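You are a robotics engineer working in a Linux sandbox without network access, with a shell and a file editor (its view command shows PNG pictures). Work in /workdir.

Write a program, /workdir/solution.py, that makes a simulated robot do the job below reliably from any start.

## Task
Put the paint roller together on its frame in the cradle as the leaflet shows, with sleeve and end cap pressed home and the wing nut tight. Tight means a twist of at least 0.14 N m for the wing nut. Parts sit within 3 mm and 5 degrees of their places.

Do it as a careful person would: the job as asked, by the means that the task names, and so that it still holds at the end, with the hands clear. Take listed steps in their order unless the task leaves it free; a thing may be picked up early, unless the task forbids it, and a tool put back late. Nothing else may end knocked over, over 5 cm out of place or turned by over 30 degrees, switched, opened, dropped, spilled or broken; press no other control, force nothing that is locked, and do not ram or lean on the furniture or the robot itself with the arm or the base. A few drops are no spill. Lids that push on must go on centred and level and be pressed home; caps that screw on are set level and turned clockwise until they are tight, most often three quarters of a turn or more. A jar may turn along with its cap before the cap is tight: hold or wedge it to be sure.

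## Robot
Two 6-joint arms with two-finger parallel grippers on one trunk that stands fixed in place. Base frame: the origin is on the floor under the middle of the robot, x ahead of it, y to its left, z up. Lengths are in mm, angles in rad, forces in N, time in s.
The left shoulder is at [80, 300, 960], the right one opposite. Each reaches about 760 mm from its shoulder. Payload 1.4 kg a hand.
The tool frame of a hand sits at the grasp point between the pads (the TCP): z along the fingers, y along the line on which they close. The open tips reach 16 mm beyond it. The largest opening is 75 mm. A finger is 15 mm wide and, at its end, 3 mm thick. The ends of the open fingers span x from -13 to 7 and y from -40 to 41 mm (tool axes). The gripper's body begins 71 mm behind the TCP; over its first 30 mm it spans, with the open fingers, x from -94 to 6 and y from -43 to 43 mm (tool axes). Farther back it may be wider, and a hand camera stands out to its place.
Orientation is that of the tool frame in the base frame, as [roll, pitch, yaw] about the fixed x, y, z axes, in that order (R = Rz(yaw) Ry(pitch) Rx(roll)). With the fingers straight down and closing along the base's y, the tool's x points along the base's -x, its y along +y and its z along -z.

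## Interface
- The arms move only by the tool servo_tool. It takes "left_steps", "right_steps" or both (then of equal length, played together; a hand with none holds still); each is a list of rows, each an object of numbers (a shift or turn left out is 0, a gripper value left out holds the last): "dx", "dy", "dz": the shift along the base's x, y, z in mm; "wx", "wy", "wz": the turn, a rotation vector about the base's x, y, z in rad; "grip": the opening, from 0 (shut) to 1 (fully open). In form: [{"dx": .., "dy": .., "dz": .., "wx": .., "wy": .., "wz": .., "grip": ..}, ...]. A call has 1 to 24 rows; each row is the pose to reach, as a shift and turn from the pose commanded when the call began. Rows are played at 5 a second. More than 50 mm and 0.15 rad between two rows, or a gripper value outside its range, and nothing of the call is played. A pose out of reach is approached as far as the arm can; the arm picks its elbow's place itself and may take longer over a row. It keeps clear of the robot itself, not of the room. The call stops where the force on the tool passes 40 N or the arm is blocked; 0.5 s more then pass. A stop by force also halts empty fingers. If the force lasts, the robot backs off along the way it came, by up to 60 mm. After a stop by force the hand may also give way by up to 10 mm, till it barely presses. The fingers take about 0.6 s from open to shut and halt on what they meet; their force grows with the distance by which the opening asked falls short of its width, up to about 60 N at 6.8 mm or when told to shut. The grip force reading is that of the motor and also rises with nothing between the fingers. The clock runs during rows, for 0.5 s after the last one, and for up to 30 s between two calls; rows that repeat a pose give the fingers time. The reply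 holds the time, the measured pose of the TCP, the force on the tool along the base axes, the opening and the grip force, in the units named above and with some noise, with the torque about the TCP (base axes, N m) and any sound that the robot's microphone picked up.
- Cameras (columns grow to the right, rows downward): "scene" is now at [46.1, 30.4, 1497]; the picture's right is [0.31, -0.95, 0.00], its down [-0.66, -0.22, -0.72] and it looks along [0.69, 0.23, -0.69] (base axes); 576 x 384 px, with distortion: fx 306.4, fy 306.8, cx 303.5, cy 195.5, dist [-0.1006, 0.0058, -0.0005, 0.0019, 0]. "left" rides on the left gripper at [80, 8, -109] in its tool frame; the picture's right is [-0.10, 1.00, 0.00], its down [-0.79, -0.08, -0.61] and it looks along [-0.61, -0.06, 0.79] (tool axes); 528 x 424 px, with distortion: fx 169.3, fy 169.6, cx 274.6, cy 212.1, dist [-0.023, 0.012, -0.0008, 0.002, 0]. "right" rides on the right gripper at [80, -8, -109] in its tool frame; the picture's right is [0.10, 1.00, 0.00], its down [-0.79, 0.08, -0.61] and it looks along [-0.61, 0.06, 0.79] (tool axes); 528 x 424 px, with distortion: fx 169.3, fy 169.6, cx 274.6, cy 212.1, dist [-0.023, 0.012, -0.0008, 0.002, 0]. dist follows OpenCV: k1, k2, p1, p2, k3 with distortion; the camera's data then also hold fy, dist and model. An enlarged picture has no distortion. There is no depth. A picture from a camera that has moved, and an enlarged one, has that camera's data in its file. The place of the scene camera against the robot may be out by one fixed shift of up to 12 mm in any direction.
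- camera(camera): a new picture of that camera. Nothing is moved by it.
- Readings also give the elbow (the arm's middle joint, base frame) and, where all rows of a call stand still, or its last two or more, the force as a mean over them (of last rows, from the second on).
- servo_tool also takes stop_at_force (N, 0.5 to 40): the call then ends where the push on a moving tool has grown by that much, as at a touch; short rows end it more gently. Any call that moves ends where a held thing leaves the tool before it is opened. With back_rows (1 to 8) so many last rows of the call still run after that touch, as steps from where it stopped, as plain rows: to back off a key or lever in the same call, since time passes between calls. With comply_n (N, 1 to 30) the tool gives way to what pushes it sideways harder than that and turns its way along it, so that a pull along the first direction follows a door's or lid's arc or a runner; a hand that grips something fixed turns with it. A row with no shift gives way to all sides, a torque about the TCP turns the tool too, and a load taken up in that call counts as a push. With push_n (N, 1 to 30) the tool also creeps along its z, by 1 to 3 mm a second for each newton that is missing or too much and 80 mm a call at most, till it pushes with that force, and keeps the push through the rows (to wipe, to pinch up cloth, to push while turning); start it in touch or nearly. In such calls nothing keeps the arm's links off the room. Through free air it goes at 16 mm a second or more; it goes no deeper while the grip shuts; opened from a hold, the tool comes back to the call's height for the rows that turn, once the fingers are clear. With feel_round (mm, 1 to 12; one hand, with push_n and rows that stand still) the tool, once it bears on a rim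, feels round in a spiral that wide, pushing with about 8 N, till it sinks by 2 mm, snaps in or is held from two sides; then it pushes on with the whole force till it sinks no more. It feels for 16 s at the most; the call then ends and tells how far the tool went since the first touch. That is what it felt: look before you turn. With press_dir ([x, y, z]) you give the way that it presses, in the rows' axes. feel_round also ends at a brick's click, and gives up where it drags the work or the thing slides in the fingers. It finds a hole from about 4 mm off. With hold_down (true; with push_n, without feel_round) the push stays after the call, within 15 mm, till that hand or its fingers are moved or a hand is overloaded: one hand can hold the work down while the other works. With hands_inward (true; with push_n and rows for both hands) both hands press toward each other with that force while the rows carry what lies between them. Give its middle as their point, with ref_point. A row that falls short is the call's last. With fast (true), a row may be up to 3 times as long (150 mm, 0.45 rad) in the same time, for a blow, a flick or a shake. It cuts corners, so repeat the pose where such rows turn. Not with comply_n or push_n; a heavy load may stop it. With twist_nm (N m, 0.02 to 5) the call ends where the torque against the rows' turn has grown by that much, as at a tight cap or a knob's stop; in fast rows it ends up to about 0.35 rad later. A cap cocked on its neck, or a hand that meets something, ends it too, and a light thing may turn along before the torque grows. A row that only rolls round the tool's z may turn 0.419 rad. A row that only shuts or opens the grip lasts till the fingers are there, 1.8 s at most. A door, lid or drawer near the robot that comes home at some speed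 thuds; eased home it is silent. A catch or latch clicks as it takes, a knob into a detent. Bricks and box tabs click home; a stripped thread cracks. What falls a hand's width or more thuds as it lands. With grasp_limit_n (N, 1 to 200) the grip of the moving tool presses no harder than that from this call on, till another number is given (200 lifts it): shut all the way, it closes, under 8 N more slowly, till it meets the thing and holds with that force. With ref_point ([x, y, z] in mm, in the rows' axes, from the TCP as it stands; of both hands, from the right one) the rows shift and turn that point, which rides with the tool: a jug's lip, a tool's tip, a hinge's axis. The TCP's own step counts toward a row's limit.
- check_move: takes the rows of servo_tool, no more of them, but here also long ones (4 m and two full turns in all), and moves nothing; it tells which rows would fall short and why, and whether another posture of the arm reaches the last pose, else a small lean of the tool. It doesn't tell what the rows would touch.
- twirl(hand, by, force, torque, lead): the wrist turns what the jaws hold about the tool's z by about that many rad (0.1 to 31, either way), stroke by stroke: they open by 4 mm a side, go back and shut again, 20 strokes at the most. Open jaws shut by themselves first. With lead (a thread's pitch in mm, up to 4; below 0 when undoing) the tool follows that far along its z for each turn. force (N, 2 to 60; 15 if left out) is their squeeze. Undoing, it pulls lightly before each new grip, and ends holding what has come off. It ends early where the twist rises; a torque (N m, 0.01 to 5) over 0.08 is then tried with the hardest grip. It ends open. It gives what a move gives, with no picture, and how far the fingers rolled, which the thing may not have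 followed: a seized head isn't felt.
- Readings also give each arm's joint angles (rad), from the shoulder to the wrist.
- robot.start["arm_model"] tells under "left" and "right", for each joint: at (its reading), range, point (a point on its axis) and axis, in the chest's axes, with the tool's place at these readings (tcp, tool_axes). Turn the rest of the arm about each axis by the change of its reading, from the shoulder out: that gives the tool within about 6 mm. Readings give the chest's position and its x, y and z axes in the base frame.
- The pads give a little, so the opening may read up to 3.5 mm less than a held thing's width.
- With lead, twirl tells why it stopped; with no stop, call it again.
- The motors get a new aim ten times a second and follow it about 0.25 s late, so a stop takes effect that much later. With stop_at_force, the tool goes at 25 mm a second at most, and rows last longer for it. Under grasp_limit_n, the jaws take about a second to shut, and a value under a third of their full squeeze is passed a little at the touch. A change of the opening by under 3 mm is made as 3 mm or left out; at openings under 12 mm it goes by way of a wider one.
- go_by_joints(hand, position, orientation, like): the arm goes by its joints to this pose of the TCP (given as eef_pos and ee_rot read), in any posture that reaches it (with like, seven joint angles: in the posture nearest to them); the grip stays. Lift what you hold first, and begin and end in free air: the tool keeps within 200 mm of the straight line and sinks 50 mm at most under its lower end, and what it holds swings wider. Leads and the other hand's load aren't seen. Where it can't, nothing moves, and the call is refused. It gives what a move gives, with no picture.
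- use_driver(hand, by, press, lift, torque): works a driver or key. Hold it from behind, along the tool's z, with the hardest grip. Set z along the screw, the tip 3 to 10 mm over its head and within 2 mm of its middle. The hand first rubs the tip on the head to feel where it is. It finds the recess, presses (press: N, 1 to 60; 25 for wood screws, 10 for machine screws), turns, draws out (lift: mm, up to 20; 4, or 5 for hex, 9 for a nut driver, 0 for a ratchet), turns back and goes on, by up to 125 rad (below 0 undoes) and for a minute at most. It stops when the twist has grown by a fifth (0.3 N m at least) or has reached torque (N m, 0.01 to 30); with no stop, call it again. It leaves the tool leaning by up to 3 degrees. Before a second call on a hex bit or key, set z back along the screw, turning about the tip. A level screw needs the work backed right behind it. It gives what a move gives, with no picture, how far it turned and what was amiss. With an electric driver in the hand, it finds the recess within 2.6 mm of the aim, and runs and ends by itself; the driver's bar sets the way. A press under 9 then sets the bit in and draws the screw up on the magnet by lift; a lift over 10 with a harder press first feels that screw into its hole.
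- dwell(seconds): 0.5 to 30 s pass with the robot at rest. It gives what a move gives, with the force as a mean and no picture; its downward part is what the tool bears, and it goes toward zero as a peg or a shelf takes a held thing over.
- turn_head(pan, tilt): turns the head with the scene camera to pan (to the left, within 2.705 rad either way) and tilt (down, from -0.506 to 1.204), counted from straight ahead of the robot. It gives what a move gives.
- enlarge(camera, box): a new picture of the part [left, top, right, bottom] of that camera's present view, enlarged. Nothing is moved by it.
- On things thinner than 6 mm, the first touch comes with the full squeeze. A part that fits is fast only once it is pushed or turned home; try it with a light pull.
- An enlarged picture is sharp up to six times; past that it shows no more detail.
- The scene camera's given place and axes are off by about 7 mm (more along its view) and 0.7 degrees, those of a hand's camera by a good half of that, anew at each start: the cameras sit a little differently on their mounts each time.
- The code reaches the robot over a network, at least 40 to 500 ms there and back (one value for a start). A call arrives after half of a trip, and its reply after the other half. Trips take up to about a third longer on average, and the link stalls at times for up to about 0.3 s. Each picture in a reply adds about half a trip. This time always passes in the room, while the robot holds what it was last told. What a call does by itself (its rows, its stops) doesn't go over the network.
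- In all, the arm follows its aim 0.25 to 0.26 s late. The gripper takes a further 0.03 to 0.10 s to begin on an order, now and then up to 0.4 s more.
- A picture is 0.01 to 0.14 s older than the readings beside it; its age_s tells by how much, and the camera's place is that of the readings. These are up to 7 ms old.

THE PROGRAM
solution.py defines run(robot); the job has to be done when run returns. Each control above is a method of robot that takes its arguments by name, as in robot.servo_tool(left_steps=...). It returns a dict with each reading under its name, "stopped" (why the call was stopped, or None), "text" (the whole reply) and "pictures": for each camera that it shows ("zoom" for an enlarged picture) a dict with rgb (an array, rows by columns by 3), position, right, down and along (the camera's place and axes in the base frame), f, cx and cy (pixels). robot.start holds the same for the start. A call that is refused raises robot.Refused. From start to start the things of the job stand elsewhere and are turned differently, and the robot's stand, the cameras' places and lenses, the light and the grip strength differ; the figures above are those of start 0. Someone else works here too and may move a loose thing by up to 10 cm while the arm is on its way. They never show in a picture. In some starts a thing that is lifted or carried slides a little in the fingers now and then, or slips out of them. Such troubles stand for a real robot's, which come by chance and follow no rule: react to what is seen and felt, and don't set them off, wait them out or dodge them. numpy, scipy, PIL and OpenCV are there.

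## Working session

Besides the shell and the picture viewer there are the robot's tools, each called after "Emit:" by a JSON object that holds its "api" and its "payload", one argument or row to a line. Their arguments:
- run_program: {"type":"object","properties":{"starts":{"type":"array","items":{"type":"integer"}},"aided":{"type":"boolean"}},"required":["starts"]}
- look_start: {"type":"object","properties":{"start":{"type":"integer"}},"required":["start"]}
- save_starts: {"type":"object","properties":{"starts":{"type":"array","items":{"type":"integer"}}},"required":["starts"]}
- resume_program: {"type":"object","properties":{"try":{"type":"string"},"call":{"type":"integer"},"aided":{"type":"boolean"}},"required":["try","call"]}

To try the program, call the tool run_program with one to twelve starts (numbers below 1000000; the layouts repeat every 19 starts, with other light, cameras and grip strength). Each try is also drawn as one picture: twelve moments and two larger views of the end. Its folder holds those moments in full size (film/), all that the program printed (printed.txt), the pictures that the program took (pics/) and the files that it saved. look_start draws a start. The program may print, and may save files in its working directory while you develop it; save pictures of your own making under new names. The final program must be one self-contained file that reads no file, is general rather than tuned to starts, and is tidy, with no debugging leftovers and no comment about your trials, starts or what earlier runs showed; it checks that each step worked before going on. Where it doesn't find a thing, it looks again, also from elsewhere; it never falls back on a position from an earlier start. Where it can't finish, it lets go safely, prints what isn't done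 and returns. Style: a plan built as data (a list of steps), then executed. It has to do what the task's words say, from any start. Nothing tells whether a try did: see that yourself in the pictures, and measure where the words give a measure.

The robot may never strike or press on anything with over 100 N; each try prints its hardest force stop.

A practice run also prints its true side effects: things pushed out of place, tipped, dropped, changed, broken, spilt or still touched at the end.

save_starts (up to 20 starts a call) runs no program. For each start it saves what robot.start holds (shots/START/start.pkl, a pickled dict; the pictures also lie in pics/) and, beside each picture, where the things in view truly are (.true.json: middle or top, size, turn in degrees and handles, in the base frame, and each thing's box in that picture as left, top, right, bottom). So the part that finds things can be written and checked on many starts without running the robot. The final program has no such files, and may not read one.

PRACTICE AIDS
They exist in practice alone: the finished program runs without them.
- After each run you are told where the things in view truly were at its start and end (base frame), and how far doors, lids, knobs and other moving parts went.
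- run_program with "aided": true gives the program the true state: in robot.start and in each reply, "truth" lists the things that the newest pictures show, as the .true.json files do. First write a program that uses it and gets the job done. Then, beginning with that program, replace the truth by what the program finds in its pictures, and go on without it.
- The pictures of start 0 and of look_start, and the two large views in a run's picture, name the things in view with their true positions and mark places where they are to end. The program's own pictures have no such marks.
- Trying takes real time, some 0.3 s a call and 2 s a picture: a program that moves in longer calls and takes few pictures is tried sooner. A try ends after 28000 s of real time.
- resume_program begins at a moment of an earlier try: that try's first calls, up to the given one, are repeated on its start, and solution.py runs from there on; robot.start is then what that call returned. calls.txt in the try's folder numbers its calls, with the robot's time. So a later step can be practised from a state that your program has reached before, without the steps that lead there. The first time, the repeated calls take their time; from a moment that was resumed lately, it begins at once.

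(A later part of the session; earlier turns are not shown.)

```bash
cd /workdir; ls; wc -l src/*; cat src/p9_job.py; cat build.py
```

```text
build.py
dev.py
dimfit.py
dimfit2.py
fingerD.pkl
fingerD2.pkl
fingerfit.py
lib.py
montage.py
old
pics
runs
shots
show.py
solution.py
src
start0
t10.py
t11.py
t12.py
t13.py
t14.py
t5.py
t6.py
t7.pkl
t7.py
t8.py
t9.py
v
x1.py
x2.py
x3.py
  179 src/p1_geometry.py
   93 src/p2_shapes.py
  166 src/p3_vision.py
  188 src/p4_arm.py
  194 src/p5_world.py
  142 src/p6_survey.py
  225 src/p7_planning.py
  260 src/p8_skills.py
   95 src/p9_job.py
 1542 total


# ------------------------------------------------------------------------------------------ job

def get_ready(world):
    """Lifts the hands out of the way and finds the cradle, the table and the leaflet."""
    for arm in world.arms.values():
        T = arm.tool(arm.q)
        arm.follow([arm.solve(pose((*T[:2, 3], 1000), lean(0, 20 * DEG))), home(arm)])
        arm.synchronise()
    for pan, tilt in ((0, 0.92), (0.15, 0.85), (-0.15, 1), (0.5, 0.8), (-0.5, 0.8)):
        picture = world.turn_head(pan, tilt)
        if find_cradle(world, picture):
            find_table(world, picture)
            if find_leaflet(world, picture):
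                return
    raise Trouble("the cradle or the leaflet isn't seen")


def calibrate(world, hand):
    """Learns an arm's errors from how its camera sees its fingers and the cradle."""
    world.see(world.shoot(hand, apply(world.place(hand), box((0, 5), (-40, 40), (-25, 16)))), hand)
    seen = 0
    for across in (X, Y, unit(X + Y), unit(X - Y)):
        if seen < 2 and watch(world, hand, apply(world.place("cradle"), (0, -50, 110)), across):
            picture = world.shoot(hand, np.vstack([corners(world, "cradle"), corners(world, "axle")]), 25)
            seen += bool(world.see(picture, "cradle") and world.see(picture, "axle"))
    park(world)
    if not seen:
        raise Trouble(f"the {hand} camera doesn't see the cradle")


def mount(world, name):
    """Puts a part on the axle, after setting it down for a better hold where need be."""
    for _ in range(4):
        survey(world)
        if name not in world.values:
            raise Trouble(f"the {name} isn't seen")
        grasp, place, stage = choose(world, name)
        pick(world, name, grasp, place)
        if stage is None:
            break
        set_down(world, name, grasp.hand, stage)
    else:
        raise Trouble(f"no hold on the {name} suits the axle")
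    cameras = thread(world, name, grasp)
    leave(world, name)
    height = measure(world, name, cameras[1:] + ["scene"])
    if height is None or height > PARTS[name].snug + 3:
        raise Trouble(f"the {name} isn't down on the axle")


def press(world, name, width):
    """Presses a part home with two fingertips, this far apart, harder each time till it is seen to be down."""
    hand, cameras = touch(world, name, width)
    for force in (16, 22, 28, 34):
        world.arms[hand].push(-force * Z, TIP)
        height = measure(world, name, cameras[::-1])
        if height is None or height < 1:
            break
        nod(world, hand, TABLE + PARTS[name].seat + PARTS[name].height + height - apply(world.place(hand), TIP)[2] - 5)
    rise(world, hand, TABLE + AXLE_TOP + 45 - world.place(hand)[2, 3])
    height = measure(world, name, cameras)
    if height is None or height > 1.5:
        raise Trouble(f"the {name} isn't home")


PLAN = [
    (get_ready,),
    (calibrate, "left"),
    (calibrate, "right"),
    (mount, "hub"),
    (mount, "spacer tube"),
    (mount, "sleeve"),
    (press, "sleeve", 42),
    (mount, "end cap"),
    (press, "end cap", 24),
    (mount, "bush"),
    (mount, "wing nut"),
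]


def run(robot):
    execute(World(robot), PLAN)


def execute(world, plan):
    for step, *details in plan:
        for attempt in range(3):
            try:
                step(world, *details)
                break
            except Trouble as trouble:
                if "where it was" not in str(trouble) and "moved" not in str(trouble):
                    raise
"""python3 build.py final | dev [extra files] [run_dir:call:step ...] -> solution.py"""
import sys,glob,pickle,zlib,base64,numpy as np
s=''.join(open(p).read() for p in sorted(glob.glob('src/p*.py')))
if sys.argv[1]!='final':
    S={}
    for a in sys.argv[2:]:
        if ':' not in a: s+='\n\n'+open(a).read()+'\n'; continue
        r,n,step=a.split(':'); D=pickle.load(open(f'runs/{r}/log.pkl','rb')); e=[e for e in D['log'] if e['n']<=int(n) and 'left_eef_pos' in e][-1]
        S[r,int(n),step]=(np.r_[e['left_eef_pos'],e['right_eef_pos']],D['states'][int(n),step])
    if S: s+='\nSAVED=%r\n'%base64.b64encode(zlib.compress(pickle.dumps(S)))
    s+='\n'+open('dev.py').read()
open('solution.py','w').write(s); compile(s,'solution.py','exec'); print(len(s.splitlines()),'lines')
```

```bash
cd /workdir; cat src/p8_skills.py
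```

```text
# --------------------------------------------------------------------------------------- moving

def travel(world, hand, goal, width=None):
    """Goes clear of everything to joint readings."""
    if world.arms[hand].leeway(goal) < 0:
        raise Trouble(f"a place is out of the {hand} arm's reach")
    world.arms[hand].follow(route(world, hand, goal, width), width=width)


def steer(world, hand, T, pace=0.25):
    """Moves the tool along a straight line to pose T."""
    arm, start = world.arms[hand], world.place(hand)
    step = offset(start, T)
    path = world.joints(hand, np.array([start @ nudge(share * step) for share in np.linspace(0, 1, 7)[1:]]))
    if arm.leeway(path).min() < -0.05:
        raise Trouble(f"a place is out of the {hand} arm's reach")
    arm.follow(path, pace)


def rise(world, hand, height, pace=0.4):
    steer(world, hand, pose(Z * height) @ world.place(hand), pace)


def nod(world, hand, height, pace=0.1):
    """Raises or lowers the tool by the shoulder alone, which keeps it on a truer line than all joints would."""
    arm = world.arms[hand]
    arm.follow([arm.q + np.eye(6)[1] * height / arm.jacobian(arm.q, 0 * Z)[2, 1]], pace, rest=2)


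def home(arm):
    return arm.solve(pose((230, 1.07 * arm.base[1], 1010), lean(0, 20 * DEG)))


def park(world):
    """Takes the hands out of the scene camera's view of the table, the nearer one first."""
    for hand in sorted(HANDS, key=lambda hand: world.place(hand)[0, 3]):
        arm = world.arms[hand]
        if norm(arm.q - home(arm)) > 0.1:
            travel(world, hand, home(arm))


def watch(world, hand, point, across=None, choice=0):
    """Brings a hand's camera to a view of a point; tells whether there is one."""
    views = vantages(world, hand, point, across)
    if len(views) > choice:
        travel(world, hand, views[choice], None if world.children(hand) else Arm.OPENING)
    return len(views) > choice


def approach(world, hand, T, width, point):
    """Takes a tool to pose T near the axle, and the other hand to watch a point from the side.

    Gives the cameras that have the work in view.
    """
    goal, helper = world.joints(hand, T), world.arms[other(hand)]
    if clearance(world, hand, [goal], width, ["axle", "cradle", *PARTS])[0] < 40:
        travel(world, other(hand), home(helper))
    travel(world, hand, goal, width)
    if not watch(world, other(hand), point, unit(T[:3, 2] * [1, 1, 0])):
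        return [hand, "scene"]
    world.look(other(hand), "cradle")
    return [hand, other(hand)]


# --------------------------------------------------------------------------------------- seeing

def corners(world, name):
    return apply(world.place(name), world.solid(name).corners)


def stack(world):
    return ["axle", *world.children("axle")]


def survey(world):
    """Confirms or finds anew each part that should be loose on the table."""
    park(world)
    loose = [name for name in PARTS if world.parents.get(name) is None]
    picture = world.shoot("scene", box(*world.table.T, [TABLE]), 0)
    for name in loose:
        if name in world.values and world.see(picture, name, least=0.5) is False and not world.look("scene", name):
            world.forget(name)
    return find_parts(world, picture, loose)


def see_held(world, picture, name):
    """Fits a part that is in a hand, where it may have slid."""
    hand, pads = world.parents[name], pose(R=world.values[name][:3, :3].T)
    about = inv(world.values[name])[:3, 3]
    pads[:3, 3] = about
    if picture.camera == hand:
        world.loosen(name, [0.3, 0.1, 0.3, 0.003, 0.006, 0.003], pads)
    found = world.see(picture, name)
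    if found is False and picture.camera == hand:
        return world.see(picture, name, [(hand, world.values[name], [7, 1, 7, 0.06, 0.25, 0.06], about)])
    return found


def look_at_work(world, cameras, name, low=AXLE_TOP - 45):
    """Looks at a part together with the axle and what is on it, from a height up."""
    for camera in cameras:
        points = np.vstack([corners(world, name), apply(world.place("axle"), box((-9, 9), (-9, 9), (low, low + 45)))])
        picture = world.shoot(camera, points)
        for thing in stack(world):
            world.see(picture, thing)
        if world.parents[name] in HANDS and not see_held(world, picture, name) and camera == world.parents[name]:
            raise Trouble(f"the {name} isn't seen in the hand")


def jolt(world):
    """Allows for the frame's having shifted in the cradle under a touch."""
    world.loosen("axle", [0.4, 0.8, 0.1, 0.008, 0.004, 0], pose(Z * 20))


def on_axle(world, name):
    """A part's pose against the axle: how far its lower face is off the axis, its height, and its lean."""
    T = world.between("axle", name)[0]
    return norm(T[:2, 3]), T[2, 3], angle(T[:3, 2], Z)


# ------------------------------------------------------------------------------------- handling

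def pick(world, name, grasp, place):
    """Takes a part from the table and lifts it."""
    hand, arm, part = grasp.hand, world.arms[grasp.hand], PARTS[name]
    tool, tolerance = inv(world.place(name)) @ place @ grasp.tool, np.array([1.6, 1.6, 1.2, 0.025, 0.025, 0.05])

    def goal(height):
        return pose(Z * height) @ world.place(name) @ tool

    travel(world, hand, world.joints(hand, goal(HOVER)), opening(name))
    if not world.look(hand, name):
        raise Trouble(f"the {name} isn't where it was")
    steer(world, hand, goal(8))
    for _ in range(3):
        if world.look(hand, name) is False:
            rise(world, hand, HOVER)
            raise Trouble(f"the {name} has moved")
        if arm.miss(world.joints(hand, goal(0)), 11 * Z, tolerance) < 1.3:
            break
        arm.settle(world.joints(hand, goal(0)), 11 * Z, tolerance)
    arm.fingers(0, rows=6, grasp_limit_n=part.squeeze)
    if not part.width - 6 < arm.width < 2 * part.radius + 3:
        let_go(world, hand, opening(name), HOVER)
        raise Trouble(f"the fingers missed the {name}")
    world.put(name, hand, inv(grasp.tool), [2.5, 0.7, 2.5, 0.03, 0.06, 0.03], grasp.station * Z)
    rise(world, hand, HOVER)
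    if not see_held(world, world.shoot(hand, corners(world, name)), name):
        raise Trouble(f"the {name} isn't seen in the hand")


def let_go(world, hand, width, height):
    """Opens the fingers and draws them up and away."""
    world.arms[hand].fingers(width, rows=3)
    rise(world, hand, height)


def set_down(world, name, hand, stage):
    """Puts a held part on the table at a pose, to be taken anew."""
    def goal(height):
        return pose(Z * height) @ stage @ inv(world.values[name])

    travel(world, hand, world.joints(hand, goal(HOVER)))
    world.look(hand, "cradle")
    if not see_held(world, world.shoot(hand, corners(world, name)), name):
        raise Trouble(f"the {name} isn't seen in the hand")
    steer(world, hand, goal(6))
    world.arms[hand].settle(world.joints(hand, goal(5)), 11 * Z, [5, 5, 3, 0.03, 0.03, 0.1])
    nod(world, hand, -14)
    world.forget(name)
    let_go(world, hand, opening(name), HOVER)


def align(world, name, cameras, heading, height, tolerance):
    """Brings the middle of a held part's lower face to a height over the axle, looking after each move."""
    hand = world.parents[name]
    for _ in range(7):
        look_at_work(world, cameras, name, PARTS[name].mouth - 45)
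        goal = world.joints(hand, world.place("axle") @ pose(Z * height, rot(Z * heading)) @ inv(world.values[name]))
        if world.arms[hand].miss(goal, world.values[name][:3, 3], tolerance) < 1.2:
            return
        world.arms[hand].settle(goal, world.values[name][:3, 3], tolerance)


def thread(world, name, grasp):
    """Brings a held part over the axle, starts it there, and lowers it as far as the hand can go."""
    hand, part = grasp.hand, PARTS[name]
    _, heading, low = mounting(world, name, grasp, part.width + 14)

    def goal(height):
        return world.place("axle") @ pose(Z * height, rot(Z * heading)) @ inv(world.values[name])

    cameras = approach(world, hand, goal(AXLE_TOP + 30), None, apply(world.place("axle"), Z * part.mouth))
    look_at_work(world, cameras, name, COLLAR)
    tolerance = np.array([0.7, 0.7, 2, 0.017, 0.017, 0.08]) * (1 if part.mouth == AXLE_TOP else 1.5)
    steer(world, hand, goal(part.mouth + 8))
    for _ in range(4):
        align(world, name, cameras, heading, part.mouth + 4, tolerance)
        nod(world, hand, -20)
        jolt(world)
        look_at_work(world, cameras, name, part.mouth - 45)
        off, height, _ = on_axle(world, name)
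        if off < 3 and height < part.mouth - (5 if part.mouth == AXLE_TOP and not part.winged else -1):
            break
        nod(world, hand, part.mouth + 5 - height)
    else:
        raise Trouble(f"the {name} doesn't go on")
    if part.mouth == AXLE_TOP and not part.winged:
        steer(world, hand, goal(max(low, part.seat + part.snug) + 1), 0.15)
    return cameras


def leave(world, name):
    """Lets go of a part on the axle and takes the hand up, clear of the axle."""
    hand, part = world.parents[name], PARTS[name]
    T = world.between("axle", name)[0]
    height = T[2, 3] if part.winged else part.seat + part.snug
    world.put(name, "axle", pose(Z * height, swing(T[:3, 2], Z) @ T[:3, :3]), [1, 1, 3, 0.02, 0.02, 0.2 * part.winged])
    let_go(world, hand, part.width + 14, TABLE + AXLE_TOP + 45 - world.place(hand)[2, 3])


def measure(world, name, cameras):
    """Finds a part on the axle; gives its height above its seat, or None if it isn't seen there."""
    part, seen = PARTS[name], False
    spin = world.values[name][:3, :3] if world.parents.get(name) == "axle" else np.eye(3)
    spread = [0.7, 0.7, 4, 0.02, 0.02, 0.3 * part.winged]
    guesses = [("axle", pose(Z * height, swing(spin[:, 2], Z) @ spin), spread) for height in np.arange(part.seat, AXLE_TOP + 5, 10)]
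    jolt(world)
    for camera in cameras:
        span = box(*[(-part.radius, part.radius)] * 2, (part.seat - 15, max(part.seat + part.height + 15, AXLE_TOP)))
        picture = world.shoot(camera, apply(world.place("axle"), span))
        for thing in stack(world):
            if thing != name:
                world.see(picture, thing)
        seen = world.see(picture, name, [None] if seen else guesses, 0.5) or seen
    return on_axle(world, name)[1] - part.seat if seen else None


def touch(world, name, width):
    """Sets two fingertips, this far apart, lightly on top of a part on the axle; gives the hand and the cameras."""
    def top():
        return apply(world.place(name), Z * PARTS[name].height)

    def goal(height):
        return pose(top() + Z * height, T[:3, :3]) @ pose(-TIP)

    hand, T = poking(world, top(), width, [name])
    arm, tolerance = world.arms[hand], np.array([1.2, 1.2, 2, 0.02, 0.02, 0.06])
    cameras = approach(world, hand, goal(45), width, top())
    look_at_work(world, cameras, name)
    steer(world, hand, goal(8))
    for _ in range(4):
        look_at_work(world, cameras, name)
        if arm.miss(world.joints(hand, goal(4)), TIP, tolerance) < 1.3:
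            break
        arm.settle(world.joints(hand, goal(4)), TIP, tolerance)
    nod(world, hand, top()[2] - apply(world.place(hand), TIP)[2] - 6)
    return hand, cameras
```

Emit:
{"api": "resume_program", "payload": {
  "try": "016_start4",
  "call": 146
}}

```text
start 4: the program ran to its end; ended at 530 s after 199 calls; force stops 0; side effects: none; picture: runs/017_start4/film.png
truly, at the start (base frame, mm): roller hub middle [407.0, 146.0, 752.0], turned 66.0 degrees; spacer tube middle [540.0, 285.0, 776.0], turned -116.0 degrees; brass bush middle [415.0, -44.0, 744.0], turned -29.0 degrees; roller sleeve middle [401.0, 276.0, 768.0], turned -174.0 degrees; roller end cap middle [388.0, -121.0, 753.0], turned 49.0 degrees; wing nut middle [460.0, -130.0, 749.0], turned -175.0 degrees; roller frame middle [560.0, 43.0, 846.0], turned -90.0 degrees; paint stirring stick middle [448.0, -540.0, 912.0], turned -93.0 degrees; desk fan speed dial middle [687.0, -442.0, 957.0], turned to 0.0 degrees (shut 0.0, open 120.0); top left paint counter drawer middle [576.0, -560.0, 779.0], slid to 0.0 (shut 0.0, open 475.0); desk fan middle [753.0, -418.0, 1109.0], turned -70.0 degrees; paint roller leaflet middle [772.0, 64.0, 873.0], turned -89.0 degrees
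truly, at the end (base frame, mm): roller hub middle [560.0, 145.0, 805.0], turned 67.0 degrees; spacer tube middle [561.0, 145.0, 853.0], turned -131.0 degrees; brass bush middle [561.0, 145.0, 919.0], turned -5.0 degrees; roller sleeve middle [560.0, 145.0, 853.0], turned 166.0 degrees; roller end cap middle [561.0, 145.0, 902.0], turned 79.0 degrees; wing nut middle [560.0, 145.0, 943.0], turned 130.0 degrees; roller frame middle [560.0, 43.0, 846.0], turned -90.0 degrees; paint roller leaflet middle [772.0, 64.0, 873.0], turned -89.0 degrees
truly, parts that move: desk fan speed dial turns from 0 (shut) to 120 (open) degrees: 0 at the start, 0 to 0 on the way, 0 at the end; top left paint counter drawer slides from 0 (shut) to 475 (open) mm: 0 at the start, 0 to 0 on the way, 0 at the end
    try: r=f(w,*a,**k)
           ~^^^^^^^^^^
  File "solution.py", line 1497, in mount
    raise Trouble(f"the {name} isn't down on the axle")
<run_path>.Trouble: the wing nut isn't down on the axle

calls 199 pics 84 clock 528.9 real 330
```

```bash
cd /workdir; cat src/p1_geometry.py src/p2_shapes.py
```

```text
"""Assembles the paint roller on its frame: hub, spacer tube, sleeve, end cap, bush and wing nut.

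The arms are soft and their readings are off, so all work goes by sight.  The outlines of known
shapes are fitted in the pictures, and one Kalman filter keeps the poses of the things together
with the errors of the arms and cameras.  Lengths are in mm, angles in rad, poses 4 x 4 matrices.
"""
import contextlib
import functools
import itertools
from dataclasses import dataclass

import cv2
import numpy as np
from scipy.spatial import ConvexHull
from scipy.spatial.transform import Rotation

X, Y, Z = np.eye(3)
DEG = np.pi / 180
HANDS = ("left", "right")


# ------------------------------------------------------------------------------------- geometry

def norm(v):
    return float(np.sqrt(np.sum(np.square(v))))


def unit(v):
    return v / np.maximum(np.linalg.norm(v, axis=-1, keepdims=True), 1e-12)


def rot(v):
    return cv2.Rodrigues(np.asarray(v, float))[0]


def rotvec(R):
    return Rotation.from_matrix(R).as_rotvec()


def angle(a, b):
    return float(np.arctan2(norm(np.cross(a, b)), np.dot(a, b)))


def wrap(a, period=2 * np.pi):
    return (a + period / 2) % period - period / 2


def swing(a, b):
    """The smallest rotation that takes direction a to direction b."""
    return rot(unit(np.cross(a, b)) * angle(a, b))


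def pose(p=(0, 0, 0), R=np.eye(3)):
    T = np.eye(4)
    T[:3, :3], T[:3, 3] = R, p
    return T


def turn(v):
    return pose(R=rot(v))


def nudge(d):
    """The pose of a shift d[:3] and a rotation vector d[3:]."""
    return pose(d[:3], rot(d[3:]))


def offset(A, B):
    """The nudge that takes pose A to pose B, in the axes of A."""
    D = inv(A) @ B
    return np.r_[D[:3, 3], rotvec(D[:3, :3])]


def inv(T):
    return pose(-T[:3, :3].T @ T[:3, 3], T[:3, :3].T)


def adjoint(T):
    """The matrix that turns a nudge in the axes of pose T into a twist in the outer axes."""
    R = T[:3, :3]
    return np.block([[R, np.cross(T[:3, 3], R.T).T], [0 * R, R]])


def root(cov):
    """A matrix that turns unit noise into noise of this covariance."""
    values, vectors = np.linalg.eigh(cov)
    return vectors * np.sqrt(np.maximum(values, 0))


def apply(T, points):
    return np.asarray(points, float) @ T[:3, :3].T + T[:3, 3]


def lean(heading, tilt, roll=0.0):
    """The tool's axes with the fingers tilted from straight down toward a heading."""
    return rot(Z * heading) @ rot(Y * (np.pi - tilt)) @ rot(Z * roll)


def lathe(*profile, sides=48):
    """The corners of a body of revolution about z with a profile of (radius, height)."""
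    a = np.arange(sides) * 2 * np.pi / sides
    return np.array([(r * np.cos(t), r * np.sin(t), z) for r, z in profile for t in a])


def box(xs, ys, zs):
    return np.array(list(itertools.product(xs, ys, zs)), float)


class Solid:
    """A union of convex pieces, each given by its corners, with points along their edges.

    Bores are (radius, height, facing) of a round mouth in a face that looks up (1) or down (-1).
    With creases, sharp edges count as outline even where both their faces are in view.
    """

    def __init__(self, *pieces, bores=(), creases=False, spacing=0.8):
        self.pieces, self.corners = pieces, np.vstack(pieces)
        self.centre = (self.corners.min(0) + self.corners.max(0)) / 2
        self.planes, rows = [], []
        for corners in pieces:
            hull = ConvexHull(corners)
            self.planes.append(np.unique(hull.equations.round(5), axis=0))
            for i, j in itertools.product(range(len(hull.simplices)), range(3)):
                k = hull.neighbors[i, j]
                n1, n2 = hull.equations[i, :3], hull.equations[k, :3]
                if k > i and n1 @ n2 < 0.9999:
                    a, b = corners[np.delete(hull.simplices[i], j)]
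                    count = max(1, round(norm(b - a) / spacing))
                    points = a + np.outer((np.arange(count) + 0.5) / count, b - a)
                    rows.append(np.c_[points, np.tile(np.r_[unit(b - a), n1, n2], (count, 1))])
        rows = np.vstack(rows)
        touching = sum((rows[:, :3] @ p[:, :3].T + p[:, 3]).max(1) < 0.02 for p in self.planes)
        rows = [rows[touching < 2]]
        for radius, height, facing in bores:
            points = lathe((radius, height), sides=40)
            rows.append(np.c_[points, unit(np.cross(Z, points)), np.tile(np.r_[Z, Z] * facing, (40, 1))])
        self.points, self.along, self.side1, self.side2 = np.split(np.vstack(rows), 4, axis=1)
        bend = (self.side1 * self.side2).sum(1)
        self.marked = (bend > 0.99999) | (creases & (bend < 0.3))

    def outline(self, eye):
        """Points of the pieces' outlines as seen from eye, with their directions and outward normals."""
        view = unit(eye - self.points)
        a, b = (view * self.side1).sum(1), (view * self.side2).sum(1)
        keep = (a * b < 0) | (self.marked & (np.minimum(a, b) > 0.2))
        return self.points[keep], self.along[keep], unit((self.side1 + self.side2)[keep])

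    def fences(self):
        """A few planes round each piece."""
        facings = np.vstack([lathe((1, 0), sides=16), Z, -Z])
        return [planes if len(planes) < 18 else np.c_[facings, -(corners @ facings.T).max(0)]
                for planes, corners in zip(self.planes, self.pieces)]

    def gap(self, points):
        """How far each point is outside the solid, at least."""
        return np.min([(points @ fence[:, :3].T + fence[:, 3]).max(-1) for fence in self.fences], axis=0)

    @functools.lru_cache(maxsize=64)
    def dots(self, spacing):
        """Points spread over the surface."""
        found = []
        for corners in self.pieces:
            for triangle in corners[ConvexHull(corners).simplices]:
                n = int(np.linalg.norm(triangle - np.roll(triangle, 1, 0), axis=1).max() / spacing) + 1
                found += [np.array([i, j, n - i - j]) @ triangle / n for i in range(n + 1) for j in range(n + 1 - i)]
        found = np.vstack([self.corners, found])
        return found[np.unique((found / spacing).round(), axis=0, return_index=True)[1]]

    def hides(self, eye, points, margin=0.0):
        """Whether the solid, grown by margin, lies between the eye and each point."""
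        hidden = np.zeros(len(points), bool)
        for planes in self.planes:
            start = planes[:, :3] @ eye + planes[:, 3] - margin
            slope = (points - eye) @ planes[:, :3].T
            t = -start / np.where(np.abs(slope) < 1e-9, 1e-9, slope)
            enter = np.where(slope < 0, t, 0).max(1, initial=0)
            hidden |= enter < np.where(slope < 0, 1, t).min(1, initial=1)
        return hidden


# --------------------------------------------------------------------------------------- shapes

TABLE = 740.0                       # height of the table's top
COLLAR, AXLE_TOP = 52.6, 194.0      # heights over the table
FLIP, LIE = turn(Y * np.pi), turn(Y * np.pi / 2)


@dataclass
class Part:
    """A part's solid has its origin in the middle of its lower face, and z up as assembled."""

    solid: Solid
    colours: str                # how it may look: "yellow", "dark" or "light"
    seat: float                 # height over the table at which its lower face belongs
    width: float                # between the fingers
    holds: tuple                # heights on its axis for the pads, with their depth behind the fingertips
    squeeze: float              # N
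    reversible: bool = False    # the same either way up
    mouth: float = AXLE_TOP     # height at which it begins to be guided
    snug: float = 0             # how far above its seat it sticks till it is pressed
    winged: bool = False        # held across its y axis only

    def __post_init__(self):
        self.height = self.solid.corners[:, 2].max()
        self.radius = self.solid.corners[:, 1].max()

    def rests(self):
        """The ways it can rest on the table: the pose of each, and the period of its yaw."""
        rests = [(np.eye(4), np.pi if self.winged else 0), (LIE, np.pi if self.reversible else 2 * np.pi)]
        if not self.reversible:
            rests.append((FLIP, rests[0][1]))
        middle = pose(-Z * self.height / 2)
        return [(pose(-Z * apply(T @ middle, self.solid.corners)[:, 2].min()) @ T @ middle, period)
                for T, period in rests]


def wing(side):
    outline = [(7, 0.9), (13.1, 2.25), (19.7, 11.55), (19.1, 18.6), (17.4, 20.1), (13, 20.9), (10.6, 19.1), (7, 10)]
    return np.array([(x, side * r, z) for r, z in outline for x in (-1.6, 1.6)])


PARTS = {
    "hub": Part(Solid(lathe((24.6, 0), (25, 0.4), (25, 9.6), (24.6, 10)), lathe((18.8, 9), (18.8, 21), (17.3, 24)),
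                      bores=[(4.6, 24, 1)]),
                "dark", COLLAR, 37.6, ((19.5, 5),), 25),
    "spacer tube": Part(Solid(lathe((10.7, 0), (11, 0.3), (11, 71.2), (10.7, 71.5))),
                        "light", COLLAR + 24, 22, ((52, 8), (40, 8), (62, 6)), 25, reversible=True),
    "sleeve": Part(Solid(lathe((24.7, 0), (26, 1.5), (28.2, 5), (28.2, 95), (26, 98.5), (24.7, 100)),
                         bores=[(20.4, 0, -1), (20.4, 100, 1)]),
                   "light", COLLAR + 10, 56, ((60, 13), (74, 13), (46, 13)), 15, reversible=True,
                   mouth=COLLAR + 24, snug=12),
    "end cap": Part(Solid(lathe((17.25, 0), (18.75, 3), (18.75, 15)), lathe((22.7, 14), (23, 14.3), (23, 24.6), (21.6, 26)),
                          bores=[(4.6, 26, 1)]),
                    "yellow", COLLAR + 96, 46, ((22.5, 5),), 25, snug=12),
    "bush": Part(Solid(lathe((10.5, 0), (11, 0.5), (11, 8.5), (10.5, 9)), spacing=0.5),
                 "yellow", COLLAR + 122, 22, ((9, 5), (4.5, 5)), 25, reversible=True),
    "wing nut": Part(Solid(lathe((8.9, 0), (8.9, 10.6)), wing(1), wing(-1), bores=[(5.3, 0, -1), (5.3, 10.6, 1)],
                           creases=True, spacing=0.5),
                     "light or dark", COLLAR + 131, 40, ((14.5, 5),), 25, winged=True),
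}

SHANK = pose(Z * 113.3, rot(X * np.pi / 2))
HANDLE = apply(SHANK, lathe((8, 91), (13, 110), (13, 205), (8, 217), sides=24))
BEND = apply(SHANK, lathe((4, 60), (4, 92), sides=16))
SOLIDS = {name: part.solid for name, part in PARTS.items()} | {
    "cradle": Solid(box((-39.7, 39.7), (-201, 40.5), (0, 16)), box((-22, 22), (-144.5, 20), (15, 49)),
                    box((-25.5, 25.5), (-174.6, -144.5), (15, 121)), HANDLE, BEND,
                    lathe((4, 45), (4, 105), sides=16) - Y * 57.4, creases=True, spacing=1.5),
    "axle": Solid(lathe((11, 49), (11, COLLAR)), lathe((4, 50), (4, 185), sides=32),
                  lathe((3.75, 184), (3.75, 192.5), (3, AXLE_TOP), sides=32)),
    "leaflet": Solid(apply(turn(Y * 30 * DEG), box((0, 3), (-210, 210), (0, 306))), spacing=3),
}


@functools.lru_cache(maxsize=64)
def gripper(width):
    """The fingers at an opening, in tool axes."""
    tip = [(x, y, 16) for x in (6.3, -5) for y in (0, 2.8)]
    kink = [(6.3, 0, -11.1), (6.3, 7.6, -11.1), (-15.8, 0, 4), (-15.8, 4.3, 4)]
    heel = [(6.3, 2.9, -50), (6.3, 23.7, -50), (-64.4, 2.9, -50), (-64.4, 19.9, -50)]
    carriage = box((-80, 6.3), (-5, 25), (-75, -50.5))
    return Solid(*[(np.array(piece) + Y * width / 2) * [1, side, 1]
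                   for piece in (tip + kink, kink + heel, carriage) for side in (1, -1)])


BLIND = Solid(box((-94, 8), (-66, 66), (-105, -46)), spacing=50)    # the fingers' slide, at any opening
PALM = Solid(box((-94, 7), (-43, 43), (-105, -68)), box((-80, -8), (-36, 36), (-200, -100)),
             box((0, 80), (-20, 20), (-128, -104)), box((72, 104), (-23, 23), (-136, -102)), spacing=50)
LIMBS = {1: Solid(box((-45, 45), (-45, 45), (60, 300)), spacing=50),
         2: Solid(box((-90, 40), (-45, 45), (-40, 280)), spacing=50),
         3: Solid(box((-70, 35), (-40, 40), (-35, 110)), spacing=50), 6: PALM}
```

```bash
cd /workdir; cat src/p4_arm.py src/p5_world.py
```

```text
# ----------------------------------------------------------------------------------------- arms

class Trouble(Exception):
    """A step didn't go as it should."""


class Blocked(Trouble):
    """An arm couldn't follow its aim."""


def hinge(axis, angles, shift=(0, 0, 0)):
    """The poses of a shift followed by turns about the x, y or z axis (0, 1 or 2)."""
    T = np.tile(pose(shift), np.shape(angles) + (1, 1))
    i, j = (axis + 1) % 3, (axis + 2) % 3
    T[..., i, i] = T[..., j, j] = np.cos(angles)
    T[..., j, i], T[..., i, j] = np.sin(angles), -np.sin(angles)
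    return T


class Arm:
    """An arm's kinematics and its moves, which allow for the friction of the soft joints.

    The joint angles q are the shoulder's yaw, three pitches from upright, and the wrist's yaw and roll.
    """

    USED = [0, 1, 3, 4, 5, 6]
    AXES = [2, 1, 1, 1, 0, 2]
    FRICTION = np.array([6, 20, 16, 22, 11, 12]) * 1e-3     # the lead of the aim at which a joint slips
    STIFFNESS = np.array([80, 80, 80, 10, 10, 10]) * 1e3     # N mm per rad of lead
    OPENING = 75.0

    def __init__(self, robot, hand):
        self.robot, self.hand = robot, hand
        model = robot.start["arm_model"][hand]
        chest = pose(robot.start["chest position"], np.array(robot.start["chest axes"]).T)
        points = apply(chest, model["point"])[self.USED]
        axes = unit(np.array(model["axis"])[self.USED] @ chest[:3, :3].T)
        tool = chest @ pose(model["tcp"], rot(rotvec(np.array(model["tool_axes"]).T)))
        wrist = points[5] + axes[5] * ((points[4] - points[5]) @ axes[5])
        self.base = np.r_[points[0, :2], points[1, 2]]
        self.lengths = np.linalg.norm(np.diff([self.base, *points[1:4], wrist], axis=0), axis=1)
        self.tail = -apply(inv(tool), wrist)
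        q = self.solve(tool)
        sign = np.sign([link[:3, i] @ axis for link, i, axis in zip(self.links(q), self.AXES, axes)])
        travel = (np.array(model["range"]).T - model["at"])[:, self.USED]
        self.low, self.high = np.sort(q + sign * travel, axis=0)
        self.low[2] = max(self.low[2], 0.2)
        self.kick = np.tile(1.3 * self.FRICTION, (2, 1))
        self.q, self.travel = q, np.zeros(6)
        self.read(robot.start)
        self.aim = self.q

    def links(self, q):
        """The poses of the six links and of the tool."""
        shifts = [self.base, X * self.lengths[0], *np.outer(self.lengths[1:], Z), 0 * Z]
        frames = [np.eye(4)]
        for i, (axis, shift) in enumerate(zip(self.AXES, shifts)):
            frames.append(frames[-1] @ hinge(axis, q[..., i], shift))
        return frames[1:] + [frames[-1] @ pose(self.tail)]

    def tool(self, q):
        return self.links(q)[-1]

    def solve(self, T):
        """The joint angles for tool poses; NaN where they are beyond the arm's length."""
        offside, upper, fore, short = self.lengths
        wrist = T[..., :3, 3] - T[..., :3, :3] @ self.tail - self.base
        yaw = np.arctan2(wrist[..., 1], wrist[..., 0])
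        M = hinge(2, -yaw) @ T
        pitch = np.arctan2(M[..., 0, 2], M[..., 2, 2]) % (2 * np.pi)
        out = np.hypot(wrist[..., 0], wrist[..., 1]) - offside - short * np.sin(pitch)
        up = wrist[..., 2] - short * np.cos(pitch)
        bend = (out ** 2 + up ** 2 - upper ** 2 - fore ** 2) / (2 * upper * fore)
        elbow = np.arccos(np.where(np.abs(bend) < 1, bend, np.nan))
        shoulder = np.arctan2(out, up) - np.arctan2(fore * np.sin(elbow), upper + fore * np.cos(elbow))
        return np.stack([yaw, shoulder, elbow, pitch - shoulder - elbow,
                         -np.arcsin(np.clip(M[..., 1, 2], -1, 1)), np.arctan2(M[..., 1, 0], M[..., 1, 1])], -1)

    def leeway(self, q):
        """How far the joints are from their nearest limit; negative out of reach."""
        return np.nan_to_num(np.minimum(q - self.low, self.high - q).min(-1), nan=-1)

    def jacobian(self, q, point):
        """The shift of a point of the tool and the tool's turn for each joint, in base axes."""
        *links, tool = self.links(q)
        axes = np.array([link[:3, i] for link, i in zip(links, self.AXES)])
        levers = apply(tool, point) - np.array([link[:3, 3] for link in links])
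        return np.vstack([np.cross(axes, levers).T, axes.T])

    def arrive(self, tool):
        q = self.solve(tool)
        self.q, self.travel = q, self.travel + np.maximum(np.abs(q - self.q) - 0.0005, 0)

    def read(self, reply):
        axes = Rotation.from_euler("xyz", reply[self.hand + "_ee_rot"]).as_matrix()
        self.arrive(pose(reply[self.hand + "_eef_pos"], axes))
        self.readings = list(reply[self.hand + "_joint angles"])
        self.width = reply[self.hand + "_width"]
        self.force = np.array(reply.get(self.hand + "_mean force", reply[self.hand + "_force"]))

    def synchronise(self):
        """Commands the present pose outright, so that the aim is known exactly.  For free air only."""
        T = self.tool(self.q)
        self.aim = self.q
        self.read(self.robot.go_by_joints(hand=self.hand, position=T[:3, 3].tolist(), like=self.readings,
                                          orientation=Rotation.from_matrix(T[:3, :3]).as_euler("xyz").tolist()))

    def stride(self, path):
        """The length of each step along a path of joint angles, in units of the longest row."""
        T = self.tool(path)
        turned = np.arccos(np.clip(((T[1:, :3, :3] * T[:-1, :3, :3]).sum((1, 2)) - 1) / 2, -1, 1))
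        return np.maximum(np.linalg.norm(np.diff(T[:, :3, 3], axis=0), axis=1) / 50, turned / 0.15)

    def play(self, aims, width=None, **options):
        """Sends aims for the joints as rows, with the fingers' opening."""
        aims = np.vstack([self.aim, np.clip(aims, self.low + 0.02, self.high - 0.02)])
        strides = self.stride(aims) / (3 if options.get("fast") else 1)
        aims = np.vstack([np.linspace(a, b, 2 + int(1.1 * n))[1:] for a, b, n in zip(aims, aims[1:], strides)])
        grip = {} if width is None else {"grip": float(np.clip(width / self.OPENING, 0, 1))}
        for first in range(0, len(aims), 24):
            start, rows = self.tool(self.aim), []
            for self.aim in aims[first:first + 24]:
                T = self.tool(self.aim)
                step = np.r_[T[:3, 3] - start[:3, 3], rotvec(T[:3, :3] @ start[:3, :3].T)]
                rows.append(dict(zip(("dx", "dy", "dz", "wx", "wy", "wz"), step.tolist()), **grip))
            reply = self.robot.servo_tool(**{self.hand + "_steps": rows}, **options)
            self.read(reply)
            if reply["stopped"]:
                self.aim = self.q
                raise (Blocked if "blocked" in reply["stopped"] else Trouble)(reply["stopped"])

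    def follow(self, path, pace=0.7, width=None, rest=1):
        """Moves along a path of joint angles, the aims leading by the friction.  Pace 1 is the fastest."""
        path = np.vstack([self.q, path])
        path = np.vstack([path[:1]] + [np.linspace(a, b, 5)[1:] for a, b in zip(path, path[1:])])
        along = np.r_[0, np.cumsum(self.stride(path) + 1e-9)]
        rows = int(np.ceil(1.25 * along[-1] / pace)) + 1
        speeds = np.minimum(np.minimum(np.arange(rows) + 1, rows - np.arange(rows) - 0.5), 2.5)
        marks = np.r_[0, np.cumsum(speeds)] / speeds.sum() * along[-1]
        aims = np.stack([np.interp(marks, along, joint) for joint in path.T], 1)
        steps, lead = np.diff(aims, axis=0), np.zeros(6)
        for aim, step in zip(aims[1:], steps):
            lead = np.clip(lead + 3 * step, -0.75 * self.FRICTION, 0.75 * self.FRICTION)
            aim += lead
        self.play(np.vstack([aims[1:], aims[[-1] * rest]]), width)

    def fingers(self, width, rows=2, **options):
        self.play([self.q] * rows, width, **options)

    def push(self, force, point):
        """A short, firm push with a point of the tool, each joint led by its share of the force."""
        start = self.q
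        lead = force @ self.jacobian(start, point)[:3] / self.STIFFNESS
        lead += np.clip(10 * lead, -0.7 * self.FRICTION, 0.7 * self.FRICTION)
        with contextlib.suppress(Blocked):
            self.play(start + np.outer([0.5, 1, 1, 1, 0.5, 0], lead), fast=True)

    def jog(self, step):
        """Moves the stuck joints by a few mrad with a short kick, and learns how hard a kick each needs."""
        start, way = self.q, (step > 0).astype(int)
        need = self.kick[way, range(6)]
        self.play([start + np.sign(step) * need + 1.5 * step, start + 0.5 * step, start + 0.5 * step])
        short = np.sign(step) * (step - (self.q - start))
        stuck = (step != 0) & (np.abs(self.q - start) < 0.0004)
        need = need + np.clip(0.7 * short, -0.15 * self.FRICTION, 0.2 * self.FRICTION) + 0.1 * self.FRICTION * stuck
        self.kick[way, range(6)] = np.clip(need, 0.4 * self.FRICTION, 3.5 * self.FRICTION)

    def miss(self, goal, point, tolerance):
        """How far a point of the tool and its turn are from the goal's, in units of six tolerances."""
        return norm(self.jacobian(goal, point) @ (goal - self.q) / tolerance)

    def settle(self, goal, point, tolerance, tries=12):
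        """Jogs till a point of the tool and its turn are as at the goal, within six tolerances."""
        coarseness = np.array([4, 3, 3, 2.5, 1, 1.5]) * 1e-3
        J = self.jacobian(goal, point) / np.array(tolerance)[:, None]
        for _ in range(tries):
            miss = J @ (goal - self.q)
            if norm(miss) < 1:
                break
            options = []
            for used in itertools.product((False, True), repeat=6):
                step, used = np.zeros(6), np.array(used)
                step[used] = np.linalg.lstsq(J[:, used], miss, rcond=None)[0]
                scatter = np.linalg.norm(J, axis=0) * used * (0.5 * coarseness + 0.25 * np.abs(step))
                options.append((norm(np.r_[miss - J @ step, scatter]) + 1e3 * (not used.any()), tuple(step)))
            self.jog(np.array(min(options)[1]))


# ---------------------------------------------------------------------------------------- world

class World:
    """What is known of the things, cameras and arms: poses in a tree, with one covariance of all errors.

    An arm stands a little off its place.  Its joints have lasting offsets, sag under their load,
    and have a play that changes whenever they move.
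    """

    NAMES = [hand + what for hand in HANDS for what in (" base", " offset", " sag", " play", "", " camera")]
    NAMES += ["scene camera", *SOLIDS]
    OFFSET = np.array([25, 25, 30, 50, 35, 40]) * 1e-3
    SAG = np.array([0, 5, 7, 15, 15, 0]) * 1e-3
    PLAY = np.array([3.5, 1, 1, 1.5, 2, 2.5]) * 1e-3
    WANDER = 0.002

    def __init__(self, robot):
        self.robot, self.arms = robot, {hand: Arm(robot, hand) for hand in HANDS}
        self.blocks = {name: slice(6 * i, 6 * i + 6) for i, name in enumerate(self.NAMES)}
        self.cov = np.zeros((6 * len(self.NAMES),) * 2)
        self.values, self.parents, self.mounts, self.table = {}, {}, {}, None
        self.lenses = {camera: Picture(camera, data) for camera, data in robot.start["pictures"].items()}
        for hand, arm in self.arms.items():
            self.mounts[hand] = inv(arm.tool(arm.q)) @ self.lenses[hand].reported
            self.put(hand + " base", None, np.eye(4), [15] * 3 + [0.015] * 3, arm.base)
            self.put(hand, hand + " base", np.eye(4), [1.5] * 3 + [0.005] * 3)
            self.put(hand + " camera", hand, self.mounts[hand], [4] * 3 + [0.007] * 3)
            for what, spread in ((" offset", self.OFFSET), (" sag", self.SAG), (" play", self.PLAY)):
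                self.values[hand + what] = np.zeros(6)
                self.loosen(hand + what, spread)
            # For all that, the fingertips are read to within some millimetres.
            J = self.between(None, hand)[1][:3]
            self.cov -= self.cov @ J.T @ np.linalg.solve(J @ self.cov @ J.T + 10 ** 2 * np.eye(3), J @ self.cov)

    def loosen(self, name, spread, axes=np.eye(4)):
        """Adds uncertainty, with the six spreads given along axes in the thing's own frame."""
        noise = adjoint(axes) * spread
        self.cov[self.blocks[name], self.blocks[name]] += noise @ noise.T

    def forget(self, name):
        self.cov[self.blocks[name]] = self.cov[:, self.blocks[name]] = 0
        self.values.pop(name, None)
        self.parents.pop(name, None)

    def put(self, name, parent, T, spread, about=(0, 0, 0)):
        """Sets a thing at pose T in its parent's frame, with spreads along the parent's axes about a point."""
        self.forget(name)
        self.values[name], self.parents[name] = T, parent
        self.loosen(name, spread, pose(about, T[:3, :3].T))

    def children(self, parent):
        return [name for name in PARTS if name in self.parents and self.parents[name] == parent]

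    def error(self, hand, q):
        """The true joint angles less those read, and the levers on which the joints sag."""
        levers = self.arms[hand].jacobian(q, -100 * Z)[2] / 150
        return self.values[hand + " offset"] + self.values[hand + " play"] + self.values[hand + " sag"] * levers, levers

    def chain(self, name):
        """A thing's pose in the base frame, and its twist there for each of the errors."""
        if name is None:
            return np.eye(4), np.zeros((6, len(self.cov)))
        T, J = self.chain(self.parents[name])
        if name in HANDS:
            arm = self.arms[name]
            error, levers = self.error(name, arm.q)
            tool = arm.tool(arm.q + error)
            screws = adjoint(T) @ arm.jacobian(arm.q + error, inv(tool)[:3, 3])
            J[:, self.blocks[name + " offset"]] = J[:, self.blocks[name + " play"]] = screws
            J[:, self.blocks[name + " sag"]] = screws * levers
            T = T @ tool
        T = T @ self.values[name]
        J[:, self.blocks[name]] = adjoint(T)
        return T, J

    def joints(self, hand, T):
        """The joint readings at which the tool is truly at poses T (near one another, for the sag)."""
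        q = self.arms[hand].solve(inv(self.values[hand + " base"]) @ T @ inv(self.values[hand]))
        return q - self.error(hand, np.nan_to_num(q.reshape(-1, 6)[-1]))[0]

    def place(self, name):
        return self.chain(name)[0]

    def between(self, viewer, name):
        """A thing's pose in another's frame, and its nudge for each of the errors."""
        (A, JA), (B, JB) = self.chain(viewer), self.chain(name)
        return inv(A) @ B, adjoint(inv(B)) @ (JB - JA)

    def age(self):
        """Lets the joints' errors change with how far the joints have moved."""
        for hand, arm in self.arms.items():
            keep, block = np.exp(-arm.travel / 0.005), self.blocks[hand + " play"]
            self.values[hand + " play"] *= keep
            self.cov[block] *= keep[:, None]
            self.cov[:, block] *= keep
            self.loosen(hand + " play", self.PLAY * np.sqrt(1 - keep ** 2))
            self.loosen(hand + " offset", self.WANDER * np.sqrt(np.full(6, arm.travel.max())))
            arm.travel = np.zeros(6)

    def learn(self, viewer, name, seen, information, pull):
        """The filter's update, iterated, for a thing seen at a pose in the viewer's frame."""
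        before, change = dict(self.values), np.zeros(len(self.cov))
        for _ in range(3):
            T, J = self.between(viewer, name)
            gain = self.cov @ J.T @ np.linalg.inv(np.eye(6) + information @ J @ self.cov @ J.T)
            change = gain @ (pull + information @ (J @ change - offset(seen, T)))
            for key, value in before.items():
                step = change[self.blocks[key]]
                self.values[key] = value @ nudge(step) if value.ndim == 2 else value + step
        self.cov -= gain @ information @ J @ self.cov
        self.cov = (self.cov + self.cov.T) / 2

    def turn_head(self, pan, tilt):
        self.robot.turn_head(pan=pan, tilt=tilt)
        picture = self.shoot("scene")
        self.put("scene camera", None, picture.reported, [10] * 3 + [0.012] * 3)
        return picture

    def shoot(self, camera, points=None, margin=12):
        """A new picture: the camera's whole view, or enlarged round some points."""
        if points is None:
            data = self.robot.camera(camera=camera)["pictures"][camera]
        else:
            lens = self.lenses[camera]
            pixels = lens.project(apply(inv(self.place(camera + " camera")), points))
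            low, high = pixels.min(0) - margin, pixels.max(0) + margin
            half = np.clip(np.max((high - low) / lens.size), 1 / 6, 0.8) * lens.size / 2
            middle = np.clip((low + high) / 2, half, lens.size - half)
            corners = np.r_[middle - half, middle + half].round().astype(int).tolist()
            data = self.robot.enlarge(camera=camera, box=corners)["pictures"]["zoom"]
        picture = Picture(camera, data)
        if camera in HANDS:
            self.arms[camera].arrive(picture.reported @ inv(self.mounts[camera]))
        self.age()
        return picture

    def solid(self, name):
        return gripper(round(self.arms[name].width, 1)) if name in HANDS else SOLIDS[name]

    def limbs(self, hand, q):
        """The solids of an arm with their true poses at joint readings q, the fingers last."""
        arm = self.arms[hand]
        links = [self.values[hand + " base"] @ link for link in arm.links(q + self.error(hand, arm.q)[0])]
        links[-1] = links[-1] @ self.values[hand]
        return [(solid, links[i]) for i, solid in LIMBS.items()] + [(self.solid(hand), links[-1])]

    def screens(self, camera, name=None):
        """The solids that may hide a thing from a camera, each with its pose there and a margin."""
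        found = [(SOLIDS[other], self.place(other), 0.7) for other in SOLIDS if other in self.values and other != name]
        for hand, arm in self.arms.items():
            *limbs, (fingers, T) = self.limbs(hand, arm.q)
            found += [(BLIND, T, 0)] + [(*limb, 0) for limb in limbs if hand != camera]
            found += [(fingers, T, 0.5 if hand == camera else 2)] * (hand != name)
        back = inv(self.place(camera + " camera"))
        return [(solid, back @ T, margin) for solid, T, margin in found]

    def match(self, picture, name, guesses):
        """The best fit of a thing in a picture, from among guesses of its place as put() takes them."""
        others, trials = self.screens(picture.camera, name), []
        for guess in guesses:
            if guess:
                self.put(name, *guess)
            T, J = self.between(picture.camera + " camera", name)
            cov, outline = J @ self.cov @ J.T, Outline(picture, self.solid(name), T, others, most=100)
            if len(outline) >= 15:
                trials += [(score, first, guess, T, cov) for score, first in outline.search(cov)]
        best = None
        for _, first, guess, T, cov in sorted(trials, key=lambda trial: -trial[0])[:3 + len(guesses) // 8]:
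            fit = Fit(picture, self.solid(name), T, cov, others, first)
            fit.name, fit.guess = name, guess
            best = fit if best is None or fit.merit > best.merit else best
        return best

    def accept(self, fit):
        if fit.guess:
            self.put(fit.name, *fit.guess)
        self.learn(fit.outline.picture.camera + " camera", fit.name, fit.outline.T, fit.information, fit.pull)

    def see(self, picture, name, guesses=(None,), least=0.45):
        """Fits a thing in a picture and learns from it.  Tells whether it is there; None if it can't be in view."""
        before = self.cov.copy(), dict(self.values), dict(self.parents)
        fit = self.match(picture, name, guesses)
        self.cov, self.values, self.parents = before
        if fit is None or fit.merit == -np.inf:
            return None
        if fit.merit >= least:
            self.accept(fit)
        return bool(fit.merit >= least)

    def look(self, camera, name, **options):
        """Takes an enlarged picture of a thing and fits it there."""
        return self.see(self.shoot(camera, apply(self.place(name), self.solid(name).corners)), name, **options)
```

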